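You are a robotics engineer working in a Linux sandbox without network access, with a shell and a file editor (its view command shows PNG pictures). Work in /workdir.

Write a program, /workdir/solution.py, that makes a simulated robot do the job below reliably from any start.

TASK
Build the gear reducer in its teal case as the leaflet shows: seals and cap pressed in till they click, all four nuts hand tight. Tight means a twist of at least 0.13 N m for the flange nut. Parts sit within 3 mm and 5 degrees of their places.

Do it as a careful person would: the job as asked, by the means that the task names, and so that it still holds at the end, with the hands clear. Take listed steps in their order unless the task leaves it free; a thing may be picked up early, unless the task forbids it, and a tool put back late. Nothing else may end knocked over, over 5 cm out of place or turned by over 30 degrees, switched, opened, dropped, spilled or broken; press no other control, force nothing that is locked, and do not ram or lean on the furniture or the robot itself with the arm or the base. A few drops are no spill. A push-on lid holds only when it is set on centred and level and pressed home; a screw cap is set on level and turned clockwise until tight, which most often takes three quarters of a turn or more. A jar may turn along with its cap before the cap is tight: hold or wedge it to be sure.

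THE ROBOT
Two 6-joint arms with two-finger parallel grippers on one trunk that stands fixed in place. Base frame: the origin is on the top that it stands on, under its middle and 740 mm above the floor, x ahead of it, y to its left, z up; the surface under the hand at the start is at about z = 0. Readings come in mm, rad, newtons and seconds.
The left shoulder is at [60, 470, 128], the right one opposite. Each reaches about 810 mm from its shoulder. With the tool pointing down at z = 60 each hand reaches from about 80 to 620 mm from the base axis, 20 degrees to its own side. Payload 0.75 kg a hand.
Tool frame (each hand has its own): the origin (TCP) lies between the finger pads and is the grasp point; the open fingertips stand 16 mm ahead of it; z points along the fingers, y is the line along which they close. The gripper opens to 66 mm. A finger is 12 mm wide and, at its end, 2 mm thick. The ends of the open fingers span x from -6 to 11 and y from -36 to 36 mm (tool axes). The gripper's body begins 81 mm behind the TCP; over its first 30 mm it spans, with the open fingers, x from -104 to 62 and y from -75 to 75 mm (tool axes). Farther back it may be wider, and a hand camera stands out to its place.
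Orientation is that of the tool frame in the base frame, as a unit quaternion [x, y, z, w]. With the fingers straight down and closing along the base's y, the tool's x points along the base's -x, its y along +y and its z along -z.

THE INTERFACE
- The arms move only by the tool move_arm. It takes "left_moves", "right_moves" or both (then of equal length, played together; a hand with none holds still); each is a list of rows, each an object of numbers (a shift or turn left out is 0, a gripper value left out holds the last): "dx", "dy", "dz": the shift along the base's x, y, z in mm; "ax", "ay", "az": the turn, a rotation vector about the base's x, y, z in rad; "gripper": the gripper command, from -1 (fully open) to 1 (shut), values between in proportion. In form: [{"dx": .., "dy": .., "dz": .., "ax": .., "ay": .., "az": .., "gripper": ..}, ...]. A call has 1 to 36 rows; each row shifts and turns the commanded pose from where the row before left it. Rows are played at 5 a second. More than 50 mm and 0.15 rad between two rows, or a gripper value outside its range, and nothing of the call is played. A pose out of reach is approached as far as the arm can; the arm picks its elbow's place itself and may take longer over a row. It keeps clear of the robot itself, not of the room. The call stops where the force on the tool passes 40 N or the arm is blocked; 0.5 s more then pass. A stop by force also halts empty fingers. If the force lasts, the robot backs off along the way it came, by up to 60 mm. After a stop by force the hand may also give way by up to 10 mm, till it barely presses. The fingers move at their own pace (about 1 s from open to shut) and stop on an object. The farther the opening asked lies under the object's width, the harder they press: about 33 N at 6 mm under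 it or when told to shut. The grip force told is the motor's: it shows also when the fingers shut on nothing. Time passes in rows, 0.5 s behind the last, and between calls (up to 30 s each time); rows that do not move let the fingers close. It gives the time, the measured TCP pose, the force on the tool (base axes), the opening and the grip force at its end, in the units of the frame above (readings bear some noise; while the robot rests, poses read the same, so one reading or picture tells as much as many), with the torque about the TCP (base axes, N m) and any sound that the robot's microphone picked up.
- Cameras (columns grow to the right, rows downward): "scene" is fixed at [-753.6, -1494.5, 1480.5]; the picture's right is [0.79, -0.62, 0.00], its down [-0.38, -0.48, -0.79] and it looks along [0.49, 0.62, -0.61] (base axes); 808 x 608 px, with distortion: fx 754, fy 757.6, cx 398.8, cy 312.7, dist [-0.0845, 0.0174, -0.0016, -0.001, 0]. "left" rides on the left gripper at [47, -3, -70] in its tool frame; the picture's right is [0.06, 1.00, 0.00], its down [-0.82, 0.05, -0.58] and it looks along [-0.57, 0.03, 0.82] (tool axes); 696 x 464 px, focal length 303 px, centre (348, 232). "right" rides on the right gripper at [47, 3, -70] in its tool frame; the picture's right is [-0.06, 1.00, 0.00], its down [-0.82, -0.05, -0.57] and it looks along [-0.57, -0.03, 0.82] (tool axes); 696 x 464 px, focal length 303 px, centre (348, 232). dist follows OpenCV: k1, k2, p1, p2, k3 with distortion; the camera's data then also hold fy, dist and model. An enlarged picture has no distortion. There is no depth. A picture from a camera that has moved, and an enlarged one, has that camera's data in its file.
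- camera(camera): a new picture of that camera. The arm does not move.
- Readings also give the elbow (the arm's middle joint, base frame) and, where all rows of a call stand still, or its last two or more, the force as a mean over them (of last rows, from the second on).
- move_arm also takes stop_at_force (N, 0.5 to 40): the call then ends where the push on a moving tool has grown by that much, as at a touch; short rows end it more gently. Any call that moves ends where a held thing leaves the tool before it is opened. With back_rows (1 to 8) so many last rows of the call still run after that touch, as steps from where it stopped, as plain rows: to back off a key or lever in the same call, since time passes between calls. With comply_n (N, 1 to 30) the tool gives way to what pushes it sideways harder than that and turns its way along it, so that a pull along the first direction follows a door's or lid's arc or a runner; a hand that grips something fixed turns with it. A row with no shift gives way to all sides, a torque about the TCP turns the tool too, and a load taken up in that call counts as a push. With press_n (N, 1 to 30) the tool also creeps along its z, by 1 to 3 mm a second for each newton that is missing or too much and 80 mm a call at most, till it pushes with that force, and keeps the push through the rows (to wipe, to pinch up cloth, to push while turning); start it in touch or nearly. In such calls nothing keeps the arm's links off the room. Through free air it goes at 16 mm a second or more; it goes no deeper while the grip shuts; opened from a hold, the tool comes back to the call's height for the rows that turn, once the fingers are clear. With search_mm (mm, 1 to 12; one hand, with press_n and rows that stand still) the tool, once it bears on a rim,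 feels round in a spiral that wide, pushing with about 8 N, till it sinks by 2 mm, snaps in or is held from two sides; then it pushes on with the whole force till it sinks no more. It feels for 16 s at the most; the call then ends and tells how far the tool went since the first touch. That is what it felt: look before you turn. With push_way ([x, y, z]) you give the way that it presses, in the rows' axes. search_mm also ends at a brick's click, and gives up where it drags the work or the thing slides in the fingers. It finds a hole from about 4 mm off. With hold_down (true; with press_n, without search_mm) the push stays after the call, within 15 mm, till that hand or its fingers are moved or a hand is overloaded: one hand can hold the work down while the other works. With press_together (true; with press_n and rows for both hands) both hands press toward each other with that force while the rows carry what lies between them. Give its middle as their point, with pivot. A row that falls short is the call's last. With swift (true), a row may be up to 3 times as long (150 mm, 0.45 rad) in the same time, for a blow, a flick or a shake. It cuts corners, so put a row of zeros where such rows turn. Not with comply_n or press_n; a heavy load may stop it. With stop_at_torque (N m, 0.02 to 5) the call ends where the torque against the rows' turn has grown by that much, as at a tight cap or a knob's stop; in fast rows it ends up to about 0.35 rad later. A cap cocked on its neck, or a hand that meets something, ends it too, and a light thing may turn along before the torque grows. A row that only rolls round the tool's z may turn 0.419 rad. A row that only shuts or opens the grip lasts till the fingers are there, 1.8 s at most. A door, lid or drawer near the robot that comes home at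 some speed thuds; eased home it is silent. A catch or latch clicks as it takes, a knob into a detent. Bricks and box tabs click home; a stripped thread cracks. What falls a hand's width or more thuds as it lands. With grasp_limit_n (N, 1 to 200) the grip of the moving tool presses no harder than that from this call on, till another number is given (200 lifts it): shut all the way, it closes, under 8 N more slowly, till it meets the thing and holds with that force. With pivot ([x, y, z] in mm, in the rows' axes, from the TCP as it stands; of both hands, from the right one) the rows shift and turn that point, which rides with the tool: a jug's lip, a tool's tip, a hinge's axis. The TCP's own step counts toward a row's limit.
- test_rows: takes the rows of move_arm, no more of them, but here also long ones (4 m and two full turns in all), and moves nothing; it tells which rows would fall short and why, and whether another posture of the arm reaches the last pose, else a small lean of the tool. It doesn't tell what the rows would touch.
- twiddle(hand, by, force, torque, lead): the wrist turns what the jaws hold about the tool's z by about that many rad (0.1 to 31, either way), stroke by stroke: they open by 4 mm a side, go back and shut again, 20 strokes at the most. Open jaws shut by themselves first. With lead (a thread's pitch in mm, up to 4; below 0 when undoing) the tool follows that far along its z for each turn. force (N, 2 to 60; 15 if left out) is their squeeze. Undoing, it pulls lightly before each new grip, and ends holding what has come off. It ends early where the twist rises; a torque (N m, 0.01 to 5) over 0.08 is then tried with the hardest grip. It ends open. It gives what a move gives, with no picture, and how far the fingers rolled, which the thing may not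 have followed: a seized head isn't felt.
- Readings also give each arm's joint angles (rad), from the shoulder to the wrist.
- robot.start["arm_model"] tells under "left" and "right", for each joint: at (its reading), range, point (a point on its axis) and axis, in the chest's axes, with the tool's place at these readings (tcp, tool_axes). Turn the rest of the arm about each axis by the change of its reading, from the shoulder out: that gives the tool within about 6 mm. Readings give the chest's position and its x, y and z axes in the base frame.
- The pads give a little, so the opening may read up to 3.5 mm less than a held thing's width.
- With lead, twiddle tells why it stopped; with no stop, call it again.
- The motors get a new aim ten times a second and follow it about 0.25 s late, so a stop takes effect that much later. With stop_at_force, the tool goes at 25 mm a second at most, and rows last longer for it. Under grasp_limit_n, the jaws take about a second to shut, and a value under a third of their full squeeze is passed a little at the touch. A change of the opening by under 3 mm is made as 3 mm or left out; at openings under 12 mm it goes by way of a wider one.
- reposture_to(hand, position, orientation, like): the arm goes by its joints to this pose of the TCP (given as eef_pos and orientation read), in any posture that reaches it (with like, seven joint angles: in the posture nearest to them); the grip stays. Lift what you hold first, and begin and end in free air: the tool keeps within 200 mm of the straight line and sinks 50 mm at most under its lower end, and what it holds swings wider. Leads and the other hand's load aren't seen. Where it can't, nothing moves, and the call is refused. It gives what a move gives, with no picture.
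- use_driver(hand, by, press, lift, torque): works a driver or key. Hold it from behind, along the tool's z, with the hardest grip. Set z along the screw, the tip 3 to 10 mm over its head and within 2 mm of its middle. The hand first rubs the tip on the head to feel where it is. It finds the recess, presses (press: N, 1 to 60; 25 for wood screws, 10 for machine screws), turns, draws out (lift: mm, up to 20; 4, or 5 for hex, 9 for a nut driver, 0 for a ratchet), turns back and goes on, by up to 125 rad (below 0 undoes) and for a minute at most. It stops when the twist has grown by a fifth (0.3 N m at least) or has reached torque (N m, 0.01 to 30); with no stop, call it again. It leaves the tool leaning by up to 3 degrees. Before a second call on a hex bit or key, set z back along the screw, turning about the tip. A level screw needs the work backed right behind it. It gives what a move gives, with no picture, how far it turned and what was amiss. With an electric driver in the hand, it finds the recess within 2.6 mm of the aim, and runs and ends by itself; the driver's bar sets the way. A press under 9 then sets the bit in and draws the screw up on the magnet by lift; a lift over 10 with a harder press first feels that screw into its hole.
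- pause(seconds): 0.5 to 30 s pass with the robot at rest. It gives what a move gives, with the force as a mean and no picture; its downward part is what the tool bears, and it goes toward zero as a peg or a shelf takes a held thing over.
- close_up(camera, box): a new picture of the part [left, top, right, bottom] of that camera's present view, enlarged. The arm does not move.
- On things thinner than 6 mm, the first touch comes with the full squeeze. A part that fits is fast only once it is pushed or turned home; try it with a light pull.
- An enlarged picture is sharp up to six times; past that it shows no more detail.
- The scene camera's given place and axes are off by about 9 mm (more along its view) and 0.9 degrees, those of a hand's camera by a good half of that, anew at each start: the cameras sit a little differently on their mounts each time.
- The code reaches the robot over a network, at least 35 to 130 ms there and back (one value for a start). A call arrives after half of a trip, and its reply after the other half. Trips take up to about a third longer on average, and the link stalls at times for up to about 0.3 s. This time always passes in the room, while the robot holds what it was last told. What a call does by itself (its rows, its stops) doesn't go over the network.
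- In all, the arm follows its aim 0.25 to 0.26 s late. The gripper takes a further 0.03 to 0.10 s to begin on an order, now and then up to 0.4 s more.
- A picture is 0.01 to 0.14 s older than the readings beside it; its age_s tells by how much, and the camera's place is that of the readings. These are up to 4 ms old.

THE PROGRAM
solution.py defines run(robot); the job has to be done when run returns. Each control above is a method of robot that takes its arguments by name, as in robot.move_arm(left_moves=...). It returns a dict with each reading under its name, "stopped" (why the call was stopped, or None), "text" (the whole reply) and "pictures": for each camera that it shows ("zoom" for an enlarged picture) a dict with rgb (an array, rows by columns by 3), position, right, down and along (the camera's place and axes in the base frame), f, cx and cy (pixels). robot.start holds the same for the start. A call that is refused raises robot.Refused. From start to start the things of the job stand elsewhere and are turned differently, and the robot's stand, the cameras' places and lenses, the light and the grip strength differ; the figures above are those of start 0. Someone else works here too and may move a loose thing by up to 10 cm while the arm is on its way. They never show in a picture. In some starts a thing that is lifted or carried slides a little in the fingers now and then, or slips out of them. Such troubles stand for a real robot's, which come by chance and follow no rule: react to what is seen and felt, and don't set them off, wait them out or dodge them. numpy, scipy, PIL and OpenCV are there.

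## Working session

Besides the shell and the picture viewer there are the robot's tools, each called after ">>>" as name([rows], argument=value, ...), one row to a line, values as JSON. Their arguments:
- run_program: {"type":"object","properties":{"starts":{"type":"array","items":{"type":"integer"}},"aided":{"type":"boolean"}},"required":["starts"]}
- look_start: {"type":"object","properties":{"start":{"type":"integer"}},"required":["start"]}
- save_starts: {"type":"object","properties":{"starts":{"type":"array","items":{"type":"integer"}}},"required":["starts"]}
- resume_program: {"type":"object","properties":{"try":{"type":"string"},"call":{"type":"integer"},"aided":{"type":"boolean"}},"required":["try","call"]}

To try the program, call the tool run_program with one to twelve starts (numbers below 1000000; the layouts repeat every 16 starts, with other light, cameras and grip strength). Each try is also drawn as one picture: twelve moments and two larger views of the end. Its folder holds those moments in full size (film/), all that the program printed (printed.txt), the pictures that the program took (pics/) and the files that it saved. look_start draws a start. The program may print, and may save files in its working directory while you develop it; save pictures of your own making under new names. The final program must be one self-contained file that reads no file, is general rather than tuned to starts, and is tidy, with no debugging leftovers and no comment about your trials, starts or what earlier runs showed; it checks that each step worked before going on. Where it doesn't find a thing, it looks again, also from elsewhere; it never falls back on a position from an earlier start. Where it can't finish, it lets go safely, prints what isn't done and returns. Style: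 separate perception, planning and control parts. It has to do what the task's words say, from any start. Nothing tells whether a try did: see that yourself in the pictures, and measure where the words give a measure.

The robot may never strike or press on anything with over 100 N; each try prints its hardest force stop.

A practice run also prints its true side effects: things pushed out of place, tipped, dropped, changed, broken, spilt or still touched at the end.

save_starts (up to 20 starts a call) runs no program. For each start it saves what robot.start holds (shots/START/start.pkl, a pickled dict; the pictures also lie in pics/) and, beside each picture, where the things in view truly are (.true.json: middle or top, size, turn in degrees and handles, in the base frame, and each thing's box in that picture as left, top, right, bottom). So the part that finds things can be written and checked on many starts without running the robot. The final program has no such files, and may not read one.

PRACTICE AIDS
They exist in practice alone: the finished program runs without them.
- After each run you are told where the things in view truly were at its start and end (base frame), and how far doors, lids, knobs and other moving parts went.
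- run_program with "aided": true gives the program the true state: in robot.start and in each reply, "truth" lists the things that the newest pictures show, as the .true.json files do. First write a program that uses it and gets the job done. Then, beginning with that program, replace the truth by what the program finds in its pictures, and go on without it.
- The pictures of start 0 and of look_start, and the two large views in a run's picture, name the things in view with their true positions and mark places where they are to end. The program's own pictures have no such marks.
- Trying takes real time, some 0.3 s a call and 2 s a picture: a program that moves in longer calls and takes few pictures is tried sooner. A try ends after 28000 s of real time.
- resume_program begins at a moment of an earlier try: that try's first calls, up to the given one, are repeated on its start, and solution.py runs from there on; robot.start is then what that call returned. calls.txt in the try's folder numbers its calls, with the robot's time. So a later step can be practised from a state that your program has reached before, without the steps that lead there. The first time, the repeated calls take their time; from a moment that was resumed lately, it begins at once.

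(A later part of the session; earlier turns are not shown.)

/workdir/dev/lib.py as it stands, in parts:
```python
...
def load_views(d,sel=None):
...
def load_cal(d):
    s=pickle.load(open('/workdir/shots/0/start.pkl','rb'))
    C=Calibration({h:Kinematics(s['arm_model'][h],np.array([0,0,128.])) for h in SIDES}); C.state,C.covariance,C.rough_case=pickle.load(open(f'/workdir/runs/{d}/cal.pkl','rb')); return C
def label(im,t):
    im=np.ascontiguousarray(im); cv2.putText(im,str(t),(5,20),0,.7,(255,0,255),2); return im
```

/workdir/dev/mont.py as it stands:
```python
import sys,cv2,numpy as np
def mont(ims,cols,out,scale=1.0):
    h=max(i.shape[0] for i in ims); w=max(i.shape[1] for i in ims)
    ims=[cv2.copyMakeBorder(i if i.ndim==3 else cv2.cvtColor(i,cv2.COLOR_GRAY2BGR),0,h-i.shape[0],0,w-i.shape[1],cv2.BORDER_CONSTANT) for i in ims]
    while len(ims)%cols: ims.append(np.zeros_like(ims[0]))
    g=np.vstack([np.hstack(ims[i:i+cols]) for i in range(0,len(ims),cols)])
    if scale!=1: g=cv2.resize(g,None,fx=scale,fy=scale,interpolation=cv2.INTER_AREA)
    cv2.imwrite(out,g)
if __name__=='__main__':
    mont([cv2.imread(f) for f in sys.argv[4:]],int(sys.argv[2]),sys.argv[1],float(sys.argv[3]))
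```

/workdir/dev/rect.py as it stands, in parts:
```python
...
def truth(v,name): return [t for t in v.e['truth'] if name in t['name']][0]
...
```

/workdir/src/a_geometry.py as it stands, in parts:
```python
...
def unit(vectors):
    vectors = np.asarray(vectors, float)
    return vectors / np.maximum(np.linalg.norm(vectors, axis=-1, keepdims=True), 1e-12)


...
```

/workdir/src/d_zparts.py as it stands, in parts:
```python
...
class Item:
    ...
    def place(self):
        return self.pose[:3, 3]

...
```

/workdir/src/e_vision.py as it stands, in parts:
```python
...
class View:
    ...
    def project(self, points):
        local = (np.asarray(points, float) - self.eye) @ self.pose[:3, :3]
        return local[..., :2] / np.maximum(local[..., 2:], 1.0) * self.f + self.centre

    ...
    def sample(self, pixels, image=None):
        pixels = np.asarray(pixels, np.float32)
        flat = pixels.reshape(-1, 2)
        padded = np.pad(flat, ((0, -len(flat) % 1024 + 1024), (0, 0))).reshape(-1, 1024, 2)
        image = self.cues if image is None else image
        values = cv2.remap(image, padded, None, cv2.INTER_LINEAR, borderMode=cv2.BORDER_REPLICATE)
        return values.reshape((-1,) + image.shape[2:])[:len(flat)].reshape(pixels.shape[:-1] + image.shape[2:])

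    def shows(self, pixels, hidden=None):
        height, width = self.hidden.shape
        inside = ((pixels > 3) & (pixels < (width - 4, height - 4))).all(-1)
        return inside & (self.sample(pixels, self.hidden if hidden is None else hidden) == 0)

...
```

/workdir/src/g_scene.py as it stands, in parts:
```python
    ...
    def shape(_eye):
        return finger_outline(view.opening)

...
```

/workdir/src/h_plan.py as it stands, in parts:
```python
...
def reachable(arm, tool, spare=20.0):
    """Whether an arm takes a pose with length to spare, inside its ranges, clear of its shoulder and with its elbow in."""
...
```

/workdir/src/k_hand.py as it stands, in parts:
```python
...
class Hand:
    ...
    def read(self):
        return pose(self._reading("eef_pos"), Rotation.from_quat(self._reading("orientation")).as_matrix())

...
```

>>> run_program(starts=[16,17,18,19,20,21,22,23,24,26,27,28], aided=true)

```text
start 16: the program ran to its end; ended at 79 s after 74 calls; force stops 0; side effects: none; picture: runs/028_start16/film.png
truly, at the start (base frame, mm): small ball bearing middle [320.0, -500.0, 6.0], turned 29.0 degrees; small ball bearing middle [129.0, -61.0, 6.0], turned 150.0 degrees; large ball bearing middle [55.0, -235.0, 6.0], turned 141.0 degrees; small ball bearing middle [335.0, -432.0, 6.0], turned 106.0 degrees; small ball bearing middle [476.0, -429.0, 6.0], turned -178.0 degrees; large ball bearing middle [297.0, -250.0, 6.0], turned 170.0 degrees; hollow output shaft middle [386.0, -248.0, 44.0], turned -135.0 degrees; input pinion shaft middle [422.0, -361.0, 52.0], turned 72.0 degrees; layshaft gear middle [606.0, -290.0, 34.0], turned -9.0 degrees; bronze output wheel middle [259.0, 90.0, 13.0], turned 167.0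 degrees; spacer sleeve middle [314.0, 197.0, 8.0], turned -45.0 degrees; green gasket middle [305.0, 344.0, 11.0], turned -90.0 degrees; gear case cover middle [475.0, 251.0, 12.0], turned -90.0 degrees; small oil seal middle [233.0, -8.0, 4.0], turned 39.0 degrees; blind cap middle [387.0, -166.0, 4.0], turned -168.0 degrees; large oil seal middle [330.0, -339.0, 4.0], turned -169.0 degrees
truly, at the end (base frame, mm): small ball bearing middle [320.0, -500.0, 6.0], turned 29.0 degrees; small ball bearing middle [129.0, -61.0, 6.0], turned 150.0 degrees; large ball bearing middle [55.0, -235.0, 6.0], turned 141.0 degrees; small ball bearing middle [335.0, -432.0, 6.0], turned 106.0 degrees; small ball bearing middle [476.0, -429.0, 6.0], turned -178.0 degrees; large ball bearing middle [297.0, -250.0, 6.0], turned 170.0 degrees; hollow output shaft middle [386.0, -248.0, 44.0], turned -135.0 degrees; input pinion shaft middle [422.0, -361.0, 52.0], turned 72.0 degrees; layshaft gear middle [606.0, -290.0, 34.0], turned -9.0 degrees; bronze output wheel middle [259.0, 90.0, 13.0], turned 167.0 degrees; spacer sleeve middle [314.0, 197.0, 8.0], turned -45.0 degrees; green gasket middle [305.0, 344.0, 11.0], turned -90.0 degrees; gear case cover middle [475.0, 251.0, 12.0], turned -90.0 degrees; small oil seal middle [233.0, -8.0, 4.0], turned 39.0 degrees; blind cap middle [387.0, -166.0, 4.0], turned -168.0 degrees; large oil seal middle [330.0, -339.0, 4.0], turned -169.0 degrees

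start 17: the program ran to its end; ended at 75 s after 74 calls; force stops 0; side effects: none; picture: runs/028_start17/film.png
truly, at the start (base frame, mm): small ball bearing middle [218.0, -321.0, 6.0], turned -48.0 degrees; small ball bearing middle [91.0, -186.0, 6.0], turned 10.0 degrees; large ball bearing middle [189.0, -414.0, 6.0], turned -106.0 degrees; small ball bearing middle [231.0, 17.0, 6.0], turned -39.0 degrees; small ball bearing middle [77.0, -124.0, 6.0], turned -49.0 degrees; large ball bearing middle [297.0, -187.0, 6.0], turned 86.0 degrees; hollow output shaft middle [264.0, -429.0, 44.0], turned 69.0 degrees; input pinion shaft middle [577.0, -307.0, 52.0], turned 108.0 degrees; layshaft gear middle [415.0, -478.0, 34.0], turned 163.0 degrees; bronze output wheel middle [181.0, 151.0, 13.0], turned -154.0 degrees; spacer sleeve middle [231.0, -53.0, 8.0], turned -171.0 degrees; green gasket middle [305.0, 344.0, 11.0], turned -90.0 degrees; gear case cover middle [475.0, 251.0, 12.0], turned -90.0 degrees; small oil seal middle [299.0, -252.0, 4.0], turned -109.0 degrees; blind cap middle [393.0, -191.0, 4.0], turned 27.0 degrees; large oil seal middle [417.0, -311.0, 4.0], turned 18.0 degrees
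truly, at the end (base frame, mm): small ball bearing middle [218.0, -321.0, 6.0], turned -48.0 degrees; small ball bearing middle [91.0, -186.0, 6.0], turned 10.0 degrees; large ball bearing middle [189.0, -414.0, 6.0], turned -106.0 degrees; small ball bearing middle [231.0, 17.0, 6.0], turned -39.0 degrees; small ball bearing middle [77.0, -124.0, 6.0], turned -49.0 degrees; large ball bearing middle [297.0, -187.0, 6.0], turned 86.0 degrees; hollow output shaft middle [264.0, -429.0, 44.0], turned 69.0 degrees; input pinion shaft middle [577.0, -307.0, 52.0], turned 108.0 degrees; layshaft gear middle [415.0, -478.0, 34.0], turned 163.0 degrees; bronze output wheel middle [181.0, 151.0, 13.0], turned -154.0 degrees; spacer sleeve middle [231.0, -53.0, 8.0], turned -171.0 degrees; green gasket middle [305.0, 344.0, 11.0], turned -90.0 degrees; gear case cover middle [475.0, 251.0, 12.0], turned -90.0 degrees; small oil seal middle [299.0, -252.0, 4.0], turned -109.0 degrees; blind cap middle [393.0, -191.0, 4.0], turned 27.0 degrees; large oil seal middle [417.0, -311.0, 4.0], turned 18.0 degrees

start 18: the program ran to its end; ended at 73 s after 74 calls; force stops 0; side effects: none; picture: runs/028_start18/film.png
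truly, at the start (base frame, mm): small ball bearing middle [137.0, -189.0, 6.0], turned 155.0 degrees; small ball bearing middle [226.0, -287.0, 6.0], turned -13.0 degrees; small ball bearing middle [257.0, -216.0, 6.0], turned 110.0 degrees; small ball bearing middle [318.0, -273.0, 6.0], turned -172.0 degrees; large ball bearing middle [399.0, -486.0, 6.0], turned 179.0 degrees; hollow output shaft middle [354.0, -198.0, 44.0], turned -2.0 degrees; input pinion shaft middle [277.0, -434.0, 52.0], turned -87.0 degrees; layshaft gear middle [552.0, -464.0, 34.0], turned -164.0 degrees; bronze output wheel middle [164.0, 93.0, 13.0], turned 161.0 degrees; spacer sleeve middle [471.0, 48.0, 8.0], turned 33.0 degrees; green gasket middle [255.0, 344.0, 11.0], turned -90.0 degrees; gear case cover middle [425.0, 251.0, 12.0], turned -90.0 degrees; small oil seal middle [63.0, -225.0, 4.0], turned -101.0 degrees; large oil seal middle [388.0, -365.0, 4.0], turned 33.0 degrees; flange nut middle [248.0, -129.0, 6.0], turned -121.0 degrees; flange nut middle [469.0, -104.0, 6.0], turned -26.0 degrees
truly, at the end (base frame, mm): small ball bearing middle [137.0, -189.0, 6.0], turned 155.0 degrees; small ball bearing middle [226.0, -287.0, 6.0], turned -13.0 degrees; small ball bearing middle [257.0, -216.0, 6.0], turned 110.0 degrees; small ball bearing middle [318.0, -273.0, 6.0], turned -172.0 degrees; large ball bearing middle [399.0, -486.0, 6.0], turned 179.0 degrees; hollow output shaft middle [354.0, -198.0, 44.0], turned -2.0 degrees; input pinion shaft middle [277.0, -434.0, 52.0], turned -87.0 degrees; layshaft gear middle [552.0, -464.0, 34.0], turned -164.0 degrees; bronze output wheel middle [164.0, 93.0, 13.0], turned 161.0 degrees; spacer sleeve middle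 [471.0, 48.0, 8.0], turned 33.0 degrees; green gasket middle [255.0, 344.0, 11.0], turned -90.0 degrees; gear case cover middle [425.0, 251.0, 12.0], turned -90.0 degrees; small oil seal middle [63.0, -225.0, 4.0], turned -101.0 degrees; blind cap middle [261.0, -374.0, 4.0], turned 61.0 degrees; large oil seal middle [388.0, -365.0, 4.0], turned 33.0 degrees; flange nut middle [248.0, -129.0, 6.0], turned -121.0 degrees

start 19: the program ran to its end; ended at 77 s after 74 calls; force stops 0; side effects: none; picture: runs/028_start19/film.png
truly, at the start (base frame, mm): small ball bearing middle [328.0, -431.0, 6.0], turned 147.0 degrees; small ball bearing middle [115.0, -114.0, 6.0], turned -51.0 degrees; small ball bearing middle [341.0, -357.0, 6.0], turned 142.0 degrees; large ball bearing middle [221.0, -136.0, 6.0], turned -152.0 degrees; hollow output shaft middle [313.0, -121.0, 44.0], turned -135.0 degrees; input pinion shaft middle [250.0, -347.0, 52.0], turned -72.0 degrees; layshaft gear middle [564.0, -378.0, 27.0], turned -90.0 degrees; bronze output wheel middle [173.0, 72.0, 13.0], turned -171.0 degrees; spacer sleeve middle [406.0, -180.0, 8.0], turned 13.0 degrees; green gasket middle [305.0, 344.0, 11.0], turned -90.0 degrees; gear case cover middle [475.0, 251.0, 12.0], turned -90.0 degrees; small oil seal middle [287.0, -207.0, 4.0], turned -83.0 degrees; blind cap middle [507.0, -468.0, 4.0], turned 171.0 degrees; large oil seal middle [409.0, -448.0, 4.0], turned 58.0 degrees; flange nut middle [67.0, 166.0, 6.0], turned 111.0 degrees; flange nut middle [254.0, 204.0, 6.0], turned -22.0 degrees
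truly, at the end (base frame, mm): small ball bearing middle [328.0, -431.0, 6.0], turned 147.0 degrees; small ball bearing middle [115.0, -114.0, 6.0], turned -51.0 degrees; large ball bearing middle [47.0, -289.0, 6.0], turned 162.0 degrees; small ball bearing middle [517.0, 2.0, 6.0], turned 107.0 degrees; small ball bearing middle [341.0, -357.0, 6.0], turned 142.0 degrees; large ball bearing middle [221.0, -136.0, 6.0], turned -152.0 degrees; hollow output shaft middle [313.0, -121.0, 44.0], turned -135.0 degrees; input pinion shaft middle [250.0, -347.0, 52.0], turned -72.0 degrees; layshaft gear middle [564.0, -378.0, 27.0], turned -90.0 degrees; bronze output wheel middle [173.0, 72.0, 13.0], turned -171.0 degrees; spacer sleeve middle [406.0, -180.0, 8.0], turned 13.0 degrees; green gasket middle [305.0, 344.0, 11.0], turned -90.0 degrees; gear case cover middle [475.0, 251.0, 12.0], turned -90.0 degrees; small oil seal middle [287.0, -207.0, 4.0], turned -83.0 degrees; blind cap middle [507.0, -468.0, 4.0], turned 171.0 degrees; large oil seal middle [409.0, -448.0, 4.0], turned 58.0 degrees

start 20: the program ran to its end; ended at 72 s after 74 calls; force stops 0; side effects: none; picture: runs/028_start20/film.png
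truly, at the start (base frame, mm): small ball bearing middle [243.0, -62.0, 6.0], turned 88.0 degrees; large ball bearing middle [261.0, -448.0, 6.0], turned -11.0 degrees; small ball bearing middle [149.0, 0.0, 6.0], turned 113.0 degrees; small ball bearing middle [410.0, -272.0, 6.0], turned 167.0 degrees; large ball bearing middle [111.0, -259.0, 6.0], turned -94.0 degrees; hollow output shaft middle [518.0, 91.0, 44.0], turned -137.0 degrees; input pinion shaft middle [291.0, -352.0, 52.0], turned 99.0 degrees; layshaft gear middle [544.0, -324.0, 34.0], turned 106.0 degrees; bronze output wheel middle [308.0, 139.0, 13.0], turned -82.0 degrees; spacer sleeve middle [511.0, 34.0, 8.0], turned 14.0 degrees; green gasket middle [305.0, 344.0, 11.0], turned -90.0 degrees; gear case cover middle [475.0, 251.0, 12.0], turned -90.0 degrees; small oil seal middle [213.0, -300.0, 4.0], turned 24.0 degrees; blind cap middle [284.0, -204.0, 4.0], turned -25.0 degrees; large oil seal middle [337.0, -281.0, 4.0], turned -85.0 degrees; flange nut middle [148.0, 184.0, 6.0], turned -58.0 degrees
truly, at the end (base frame, mm): small ball bearing middle [229.0, -134.0, 6.0], turned 152.0 degrees; small ball bearing middle [243.0, -62.0, 6.0], turned 88.0 degrees; large ball bearing middle [261.0, -448.0, 6.0], turned -11.0 degrees; small ball bearing middle [149.0, 0.0, 6.0], turned 113.0 degrees; small ball bearing middle [410.0, -272.0, 6.0], turned 167.0 degrees; large ball bearing middle [111.0, -259.0, 6.0], turned -94.0 degrees; hollow output shaft middle [518.0, 91.0, 44.0], turned -137.0 degrees; input pinion shaft middle [291.0, -352.0, 52.0], turned 99.0 degrees; layshaft gear middle [544.0, -324.0, 34.0], turned 106.0 degrees; bronze output wheel middle [308.0, 139.0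, 13.0], turned -82.0 degrees; spacer sleeve middle [511.0, 34.0, 8.0], turned 14.0 degrees; green gasket middle [305.0, 344.0, 11.0], turned -90.0 degrees; gear case cover middle [475.0, 251.0, 12.0], turned -90.0 degrees; small oil seal middle [213.0, -300.0, 4.0], turned 24.0 degrees; blind cap middle [284.0, -204.0, 4.0], turned -25.0 degrees; large oil seal middle [337.0, -281.0, 4.0], turned -85.0 degrees

start 21: the program ran to its end; ended at 73 s after 74 calls; force stops 0; side effects: none; picture: runs/028_start21/film.png
truly, at the start (base frame, mm): small ball bearing middle [185.0, 124.0, 6.0], turned -140.0 degrees; small ball bearing middle [342.0, -331.0, 6.0], turned 61.0 degrees; large ball bearing middle [128.0, -32.0, 6.0], turned -26.0 degrees; small ball bearing middle [373.0, -261.0, 6.0], turned 59.0 degrees; small ball bearing middle [385.0, -431.0, 6.0], turned -101.0 degrees; hollow output shaft middle [178.0, -179.0, 44.0], turned -14.0 degrees; input pinion shaft middle [498.0, -226.0, 52.0], turned -35.0 degrees; layshaft gear middle [565.0, -369.0, 34.0], turned -169.0 degrees; bronze output wheel middle [91.0, 248.0, 13.0], turned 86.0 degrees; spacer sleeve middle [250.0, 167.0, 8.0], turned 62.0 degrees; green gasket middle [255.0, 394.0, 11.0], turned -90.0 degrees; gear case cover middle [425.0, 301.0, 12.0], turned -90.0 degrees; small oil seal middle [300.0, -238.0, 4.0], turned -160.0 degrees; blind cap middle [95.0, -125.0, 4.0], turned 90.0 degrees; large oil seal middle [188.0, -357.0, 4.0], turned 163.0 degrees; flange nut middle [474.0, 8.0, 6.0], turned 86.0 degrees
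truly, at the end (base frame, mm): small ball bearing middle [342.0, -331.0, 6.0], turned 61.0 degrees; large ball bearing middle [128.0, -32.0, 6.0], turned -26.0 degrees; small ball bearing middle [373.0, -261.0, 6.0], turned 59.0 degrees; small ball bearing middle [385.0, -431.0, 6.0], turned -101.0 degrees; large ball bearing middle [75.0, -295.0, 6.0], turned 103.0 degrees; hollow output shaft middle [178.0, -179.0, 44.0], turned -14.0 degrees; input pinion shaft middle [498.0, -226.0, 52.0], turned -35.0 degrees; layshaft gear middle [565.0, -369.0, 34.0], turned -169.0 degrees; bronze output wheel middle [91.0, 248.0, 13.0], turned 86.0 degrees; green gasket middle [255.0, 394.0, 11.0], turned -90.0 degrees; gear case cover middle [425.0, 301.0, 12.0], turned -90.0 degrees; small oil seal middle [300.0, -238.0, 4.0], turned -160.0 degrees; large oil seal middle [188.0, -357.0, 4.0], turned 163.0 degrees; flange nut middle [474.0, 8.0, 6.0], turned 86.0 degrees; flange nut middle [198.0, 7.0, 6.0], turned 107.0 degrees; flange nut middle [260.0, -84.0, 6.0], turned -68.0 degrees

start 22: the program ran to its end; ended at 76 s after 74 calls; force stops 0; side effects: none; picture: runs/028_start22/film.png
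truly, at the start (base frame, mm): small ball bearing middle [230.0, -432.0, 6.0], turned 165.0 degrees; small ball bearing middle [85.0, -23.0, 6.0], turned -80.0 degrees; large ball bearing middle [220.0, -240.0, 6.0], turned -91.0 degrees; small ball bearing middle [254.0, -308.0, 6.0], turned 39.0 degrees; small ball bearing middle [191.0, -172.0, 6.0], turned 1.0 degrees; large ball bearing middle [376.0, -420.0, 6.0], turned 9.0 degrees; hollow output shaft middle [460.0, -75.0, 44.0], turned 2.0 degrees; input pinion shaft middle [581.0, -266.0, 15.0], turned -90.0 degrees; layshaft gear middle [540.0, -376.0, 34.0], turned -27.0 degrees; bronze output wheel middle [133.0, 160.0, 13.0], turned 5.0 degrees; spacer sleeve middle [225.0, -90.0, 8.0], turned 165.0 degrees; green gasket middle [255.0, 344.0, 11.0], turned -90.0 degrees; gear case cover middle [462.0, 338.0, 12.0], turned -87.0 degrees; small oil seal middle [161.0, -96.0, 4.0], turned 143.0 degrees; blind cap middle [323.0, -336.0, 4.0], turned 108.0 degrees; large oil seal middle [318.0, -221.0, 4.0], turned -38.0 degrees
truly, at the end (base frame, mm): small ball bearing middle [230.0, -432.0, 6.0], turned 165.0 degrees; small ball bearing middle [85.0, -23.0, 6.0], turned -80.0 degrees; large ball bearing middle [220.0, -240.0, 6.0], turned -91.0 degrees; small ball bearing middle [254.0, -308.0, 6.0], turned 39.0 degrees; small ball bearing middle [191.0, -172.0, 6.0], turned 1.0 degrees; large ball bearing middle [376.0, -420.0, 6.0], turned 9.0 degrees; hollow output shaft middle [460.0, -75.0, 44.0], turned 2.0 degrees; input pinion shaft middle [581.0, -266.0, 15.0], turned -90.0 degrees; layshaft gear middle [540.0, -376.0, 34.0], turned -27.0 degrees; bronze output wheel middle [133.0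, 160.0, 13.0], turned 5.0 degrees; spacer sleeve middle [225.0, -90.0, 8.0], turned 165.0 degrees; green gasket middle [255.0, 344.0, 11.0], turned -90.0 degrees; gear case cover middle [462.0, 338.0, 12.0], turned -87.0 degrees; small oil seal middle [161.0, -96.0, 4.0], turned 143.0 degrees; blind cap middle [323.0, -336.0, 4.0], turned 108.0 degrees; large oil seal middle [318.0, -221.0, 4.0], turned -38.0 degrees

start 23: the program ran to its end; ended at 71 s after 74 calls; force stops 0; side effects: none; picture: runs/028_start23/film.png
truly, at the start (base frame, mm): small ball bearing middle [285.0, -423.0, 6.0], turned 26.0 degrees; small ball bearing middle [65.0, -294.0, 6.0], turned -18.0 degrees; large ball bearing middle [339.0, -259.0, 6.0], turned 11.0 degrees; small ball bearing middle [406.0, -204.0, 6.0], turned -97.0 degrees; small ball bearing middle [82.0, -151.0, 6.0], turned 148.0 degrees; large ball bearing middle [232.0, -156.0, 6.0], turned 159.0 degrees; hollow output shaft middle [280.0, -55.0, 44.0], turned 128.0 degrees; input pinion shaft middle [342.0, -349.0, 52.0], turned 108.0 degrees; layshaft gear middle [434.0, -327.0, 34.0], turned -142.0 degrees; bronze output wheel middle [306.0, 166.0, 13.0], turned -85.0 degrees; spacer sleeve middle [519.0, 58.0, 8.0], turned 85.0 degrees; green gasket middle [305.0, 344.0, 11.0], turned -90.0 degrees; gear case cover middle [475.0, 251.0, 12.0], turned -90.0 degrees; small oil seal middle [259.0, -279.0, 4.0], turned -72.0 degrees; blind cap middle [274.0, -349.0, 4.0], turned 28.0 degrees; large oil seal middle [559.0, -457.0, 4.0], turned -83.0 degrees
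truly, at the end (base frame, mm): small ball bearing middle [285.0, -423.0, 6.0], turned 26.0 degrees; small ball bearing middle [65.0, -294.0, 6.0], turned -18.0 degrees; large ball bearing middle [339.0, -259.0, 6.0], turned 11.0 degrees; small ball bearing middle [406.0, -204.0, 6.0], turned -97.0 degrees; small ball bearing middle [82.0, -151.0, 6.0], turned 148.0 degrees; large ball bearing middle [232.0, -156.0, 6.0], turned 159.0 degrees; hollow output shaft middle [280.0, -55.0, 44.0], turned 128.0 degrees; input pinion shaft middle [342.0, -349.0, 52.0], turned 108.0 degrees; layshaft gear middle [434.0, -327.0, 34.0], turned -142.0 degrees; bronze output wheel middle [306.0, 166.0, 13.0], turned -85.0 degrees; spacer sleeve middle [519.0, 58.0, 8.0], turned 85.0 degrees; green gasket middle [305.0, 344.0, 11.0], turned -90.0 degrees; gear case cover middle [475.0, 251.0, 12.0], turned -90.0 degrees; small oil seal middle [259.0, -279.0, 4.0], turned -72.0 degrees; blind cap middle [274.0, -349.0, 4.0], turned 28.0 degrees; large oil seal middle [559.0, -457.0, 4.0], turned -83.0 degrees

start 24: the program ran to its end; ended at 70 s after 74 calls; force stops 0; side effects: none; picture: runs/028_start24/film.png
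truly, at the start (base frame, mm): small ball bearing middle [165.0, -11.0, 6.0], turned -40.0 degrees; small ball bearing middle [98.0, -147.0, 6.0], turned -32.0 degrees; large ball bearing middle [540.0, -413.0, 6.0], turned -62.0 degrees; small ball bearing middle [92.0, -326.0, 6.0], turned 73.0 degrees; small ball bearing middle [513.0, -149.0, 6.0], turned -35.0 degrees; large ball bearing middle [324.0, -404.0, 6.0], turned 20.0 degrees; hollow output shaft middle [407.0, -468.0, 44.0], turned -108.0 degrees; input pinion shaft middle [456.0, -282.0, 52.0], turned -55.0 degrees; layshaft gear middle [638.0, -332.0, 34.0], turned 23.0 degrees; bronze output wheel middle [258.0, 148.0, 13.0], turned -178.0 degrees; spacer sleeve middle [227.0, -48.0, 8.0], turned 70.0 degrees; green gasket middle [305.0, 344.0, 11.0], turned -90.0 degrees; gear case cover middle [475.0, 251.0, 12.0], turned -90.0 degrees; small oil seal middle [264.0, 24.0, 4.0], turned 40.0 degrees; blind cap middle [264.0, -110.0, 4.0], turned 3.0 degrees; large oil seal middle [327.0, -217.0, 4.0], turned 26.0 degrees
truly, at the end (base frame, mm): small ball bearing middle [165.0, -11.0, 6.0], turned -40.0 degrees; small ball bearing middle [98.0, -147.0, 6.0], turned -32.0 degrees; large ball bearing middle [540.0, -413.0, 6.0], turned -62.0 degrees; small ball bearing middle [92.0, -326.0, 6.0], turned 73.0 degrees; small ball bearing middle [513.0, -149.0, 6.0], turned -35.0 degrees; large ball bearing middle [324.0, -404.0, 6.0], turned 20.0 degrees; hollow output shaft middle [407.0, -468.0, 44.0], turned -108.0 degrees; input pinion shaft middle [456.0, -282.0, 52.0], turned -55.0 degrees; layshaft gear middle [638.0, -332.0, 34.0], turned 23.0 degrees; bronze output wheel middle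 [258.0, 148.0, 13.0], turned -178.0 degrees; spacer sleeve middle [227.0, -48.0, 8.0], turned 70.0 degrees; green gasket middle [305.0, 344.0, 11.0], turned -90.0 degrees; gear case cover middle [475.0, 251.0, 12.0], turned -90.0 degrees; small oil seal middle [264.0, 24.0, 4.0], turned 40.0 degrees; blind cap middle [264.0, -110.0, 4.0], turned 3.0 degrees; large oil seal middle [327.0, -217.0, 4.0], turned 26.0 degrees

start 26: the program ran to its end; ended at 75 s after 74 calls; force stops 0; side effects: none; picture: runs/028_start26/film.png
truly, at the start (base frame, mm): small ball bearing middle [302.0, -362.0, 6.0], turned -40.0 degrees; small ball bearing middle [174.0, 53.0, 6.0], turned -71.0 degrees; large ball bearing middle [376.0, -296.0, 6.0], turned 154.0 degrees; small ball bearing middle [470.0, 136.0, 6.0], turned 164.0 degrees; small ball bearing middle [81.0, -101.0, 6.0], turned -52.0 degrees; large ball bearing middle [470.0, -79.0, 6.0], turned -20.0 degrees; hollow output shaft middle [555.0, -256.0, 44.0], turned -179.0 degrees; input pinion shaft middle [218.0, -83.0, 52.0], turned 158.0 degrees; layshaft gear middle [506.0, -370.0, 34.0], turned -10.0 degrees; bronze output wheel middle [127.0, 208.0, 13.0], turned 16.0 degrees; spacer sleeve middle [274.0, 250.0, 8.0], turned 170.0 degrees; green gasket middle [255.0, 394.0, 11.0], turned -90.0 degrees; gear case cover middle [425.0, 301.0, 12.0], turned -90.0 degrees; small oil seal middle [173.0, -161.0, 4.0], turned -116.0 degrees; blind cap middle [323.0, -149.0, 4.0], turned -161.0 degrees; large oil seal middle [89.0, -292.0, 4.0], turned -65.0 degrees
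truly, at the end (base frame, mm): small ball bearing middle [302.0, -362.0, 6.0], turned -40.0 degrees; small ball bearing middle [174.0, 53.0, 6.0], turned -71.0 degrees; large ball bearing middle [376.0, -296.0, 6.0], turned 154.0 degrees; small ball bearing middle [470.0, 136.0, 6.0], turned 164.0 degrees; small ball bearing middle [81.0, -101.0, 6.0], turned -52.0 degrees; large ball bearing middle [470.0, -79.0, 6.0], turned -20.0 degrees; hollow output shaft middle [555.0, -256.0, 44.0], turned -179.0 degrees; input pinion shaft middle [218.0, -83.0, 52.0], turned 158.0 degrees; layshaft gear middle [506.0, -370.0, 34.0], turned -10.0 degrees; bronze output wheel middle [127.0, 208.0, 13.0], turned 16.0 degrees; spacer sleeve middle [274.0, 250.0, 8.0], turned 170.0 degrees; green gasket middle [255.0, 394.0, 11.0], turned -90.0 degrees; gear case cover middle [425.0, 301.0, 12.0], turned -90.0 degrees; small oil seal middle [173.0, -161.0, 4.0], turned -116.0 degrees; blind cap middle [323.0, -149.0, 4.0], turned -161.0 degrees; large oil seal middle [89.0, -292.0, 4.0], turned -65.0 degrees

start 27: the program ran to its end; ended at 76 s after 74 calls; force stops 0; side effects: none; picture: runs/028_start27/film.png
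truly, at the start (base frame, mm): small ball bearing middle [251.0, 50.0, 6.0], turned -124.0 degrees; small ball bearing middle [315.0, -217.0, 6.0], turned -145.0 degrees; large ball bearing middle [346.0, -329.0, 6.0], turned 149.0 degrees; small ball bearing middle [271.0, -133.0, 6.0], turned 121.0 degrees; small ball bearing middle [93.0, -255.0, 6.0], turned -53.0 degrees; large ball bearing middle [215.0, -393.0, 6.0], turned -60.0 degrees; hollow output shaft middle [637.0, -304.0, 44.0], turned -59.0 degrees; input pinion shaft middle [420.0, -249.0, 52.0], turned -61.0 degrees; layshaft gear middle [437.0, -439.0, 34.0], turned 15.0 degrees; bronze output wheel middle [270.0, 166.0, 13.0], turned -89.0 degrees; spacer sleeve middle [107.0, 10.0, 8.0], turned 160.0 degrees; green gasket middle [305.0, 344.0, 11.0], turned -90.0 degrees; gear case cover middle [475.0, 251.0, 12.0], turned -90.0 degrees; small oil seal middle [123.0, -113.0, 4.0], turned 109.0 degrees; blind cap middle [155.0, -185.0, 4.0], turned -114.0 degrees; flange nut middle [229.0, -74.0, 6.0], turned -113.0 degrees
truly, at the end (base frame, mm): small ball bearing middle [251.0, 50.0, 6.0], turned -124.0 degrees; small ball bearing middle [315.0, -217.0, 6.0], turned -145.0 degrees; large ball bearing middle [346.0, -329.0, 6.0], turned 149.0 degrees; small ball bearing middle [271.0, -133.0, 6.0], turned 121.0 degrees; small ball bearing middle [93.0, -255.0, 6.0], turned -53.0 degrees; large ball bearing middle [215.0, -393.0, 6.0], turned -60.0 degrees; hollow output shaft middle [637.0, -304.0, 44.0], turned -59.0 degrees; input pinion shaft middle [420.0, -249.0, 52.0], turned -61.0 degrees; layshaft gear middle [437.0, -439.0, 34.0], turned 15.0 degrees; bronze output wheel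 middle [270.0, 166.0, 13.0], turned -89.0 degrees; spacer sleeve middle [107.0, 10.0, 8.0], turned 160.0 degrees; green gasket middle [305.0, 344.0, 11.0], turned -90.0 degrees; gear case cover middle [475.0, 251.0, 12.0], turned -90.0 degrees; small oil seal middle [123.0, -113.0, 4.0], turned 109.0 degrees; blind cap middle [155.0, -185.0, 4.0], turned -114.0 degrees; large oil seal middle [167.0, -296.0, 4.0], turned -67.0 degrees

start 28: the program ran to its end; ended at 74 s after 74 calls; force stops 0; side effects: none; picture: runs/028_start28/film.png
truly, at the start (base frame, mm): small ball bearing middle [352.0, -295.0, 6.0], turned 10.0 degrees; small ball bearing middle [417.0, -485.0, 6.0], turned -38.0 degrees; small ball bearing middle [232.0, -461.0, 6.0], turned 71.0 degrees; large ball bearing middle [411.0, -208.0, 6.0], turned -164.0 degrees; hollow output shaft middle [515.0, -158.0, 44.0], turned 23.0 degrees; input pinion shaft middle [635.0, -329.0, 52.0], turned -12.0 degrees; layshaft gear middle [500.0, -368.0, 38.0], turned -90.0 degrees; bronze output wheel middle [317.0, 172.0, 13.0], turned -88.0 degrees; spacer sleeve middle [131.0, 46.0, 8.0], turned -96.0 degrees; green gasket middle [305.0, 344.0, 11.0], turned -90.0 degrees; gear case cover middle [475.0, 251.0, 12.0], turned -90.0 degrees; small oil seal middle [272.0, -370.0, 4.0], turned 37.0 degrees; blind cap middle [426.0, -362.0, 4.0], turned -90.0 degrees; large oil seal middle [345.0, -411.0, 4.0], turned -175.0 degrees; flange nut middle [231.0, 60.0, 6.0], turned -5.0 degrees; flange nut middle [276.0, -102.0, 6.0], turned 99.0 degrees
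truly, at the end (base frame, mm): small ball bearing middle [352.0, -295.0, 6.0], turned 10.0 degrees; small ball bearing middle [417.0, -485.0, 6.0], turned -38.0 degrees; large ball bearing middle [161.0, -320.0, 6.0], turned -104.0 degrees; small ball bearing middle [228.0, -110.0, 6.0], turned 89.0 degrees; small ball bearing middle [232.0, -461.0, 6.0], turned 71.0 degrees; large ball bearing middle [411.0, -208.0, 6.0], turned -164.0 degrees; hollow output shaft middle [515.0, -158.0, 44.0], turned 23.0 degrees; input pinion shaft middle [635.0, -329.0, 52.0], turned -12.0 degrees; layshaft gear middle [500.0, -368.0, 38.0], turned -90.0 degrees; bronze output wheel middle [317.0, 172.0, 13.0], turned -88.0 degrees; spacer sleeve middle [131.0, 46.0, 8.0], turned -96.0 degrees; green gasket middle [305.0, 344.0, 11.0], turned -90.0 degrees; gear case cover middle [475.0, 251.0, 12.0], turned -90.0 degrees; small oil seal middle [272.0, -370.0, 4.0], turned 37.0 degrees; blind cap middle [426.0, -362.0, 4.0], turned -90.0 degrees; large oil seal middle [345.0, -411.0, 4.0], turned -175.0 degrees
```

```bash
cd /workdir; for d in runs/028_*; do echo $d $(grep case $d/notes.txt | awk '{print $7}') $(grep -c '>>' $d/notes.txt) $(tail -1 $d/notes.txt | cut -c1-10); done; grep -h '>>' runs/028_*/notes.txt | cut -c1-220 | head
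```

```text
runs/028_start16 0.69 0.63 0.67 0.73 0.62 0.72 0.69 0.75 0.71 0.67 0.7 0.69 0 95 79
runs/028_start17 0.72 0.64 0.69 0.76 0.62 0.74 0.69 0.73 0.72 0.66 0.67 0.66 0 83 75
runs/028_start18 0.67 0.59 0.68 0.74 0.62 0.7 0.66 0.72 0.69 0.66 0.67 0.68 0 82 73
runs/028_start19 0.73 0.68 0.74 0.8 0.69 0.76 0.6 0.63 0.56 0.58 0.58 0.61 0 96 77
runs/028_start20 0.72 0.67 0.75 0.79 0.69 0.76 0.71 0.77 0.72 0.65 0.7 0.69 0 92 72
runs/028_start21 0.81 0.67 0.71 0.79 0.68 0.72 0.69 0.64 0.66 0.64 0.63 0.69 0 92 73
runs/028_start22 0.72 0.64 0.72 0.77 0.68 0.74 0.69 0.66 0.68 0.63 0.68 0.69 0 93 75
runs/028_start23 0.75 0.64 0.71 0.75 0.62 0.75 0.69 0.74 0.71 0.66 0.68 0.67 0 81 71
runs/028_start24 0.71 0.67 0.72 0.79 0.66 0.77 0.69 0.73 0.7 0.66 0.67 0.7 0 91 70
runs/028_start26 0.67 0.61 0.63 0.73 0.59 0.68 0.7 0.67 0.67 0.63 0.65 0.68 0 87 75
runs/028_start27 0.66 0.64 0.63 0.74 0.61 0.7 0.71 0.78 0.7 0.66 0.72 0.7 0 95 76
runs/028_start28 0.66 0.65 0.64 0.73 0.63 0.71 0.68 0.73 0.69 0.65 0.68 0.67 0 95 74
```

```bash
cd /workdir
cat > dev/t_chart.py <<'EOF'
exec(open('/workdir/dev/lib.py').read())
def sweep_views(d):
    C=load_cal(d); V=load_views(d,lambda e:e['n']<=10 or 14<=e['n']<=25)
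    return C,[C.place(v) for v in V]
def mosaic(V,z=5,cell=1.5):
    xs,ys=np.arange(700,-20,-cell),np.arange(620,-620,-cell)
    P=np.stack(list(np.meshgrid(xs,ys,indexing='ij'))+[np.full((len(xs),len(ys)),z)],-1)
    acc=np.zeros(P.shape); W=np.zeros(P.shape[:2])
    for v in V:
        px=v.project(P); w=v.shows(px)*(unit(v.eye-P)[...,2])**40
        acc+=w[...,None]*v.sample(px,v.rgb); W+=w
    return (acc/np.maximum(W,1e-30)[...,None]).astype(np.uint8)[...,::-1]
if __name__=='__main__':
    mont([label(mosaic(sweep_views('028_start%s'%s)[1]),s) for s in sys.argv[1:]],2,'/workdir/pics/a.png',1)
EOF
rm -f pics/a.png; python dev/t_chart.py 19 22 28 27
```

```text
(no output)
```

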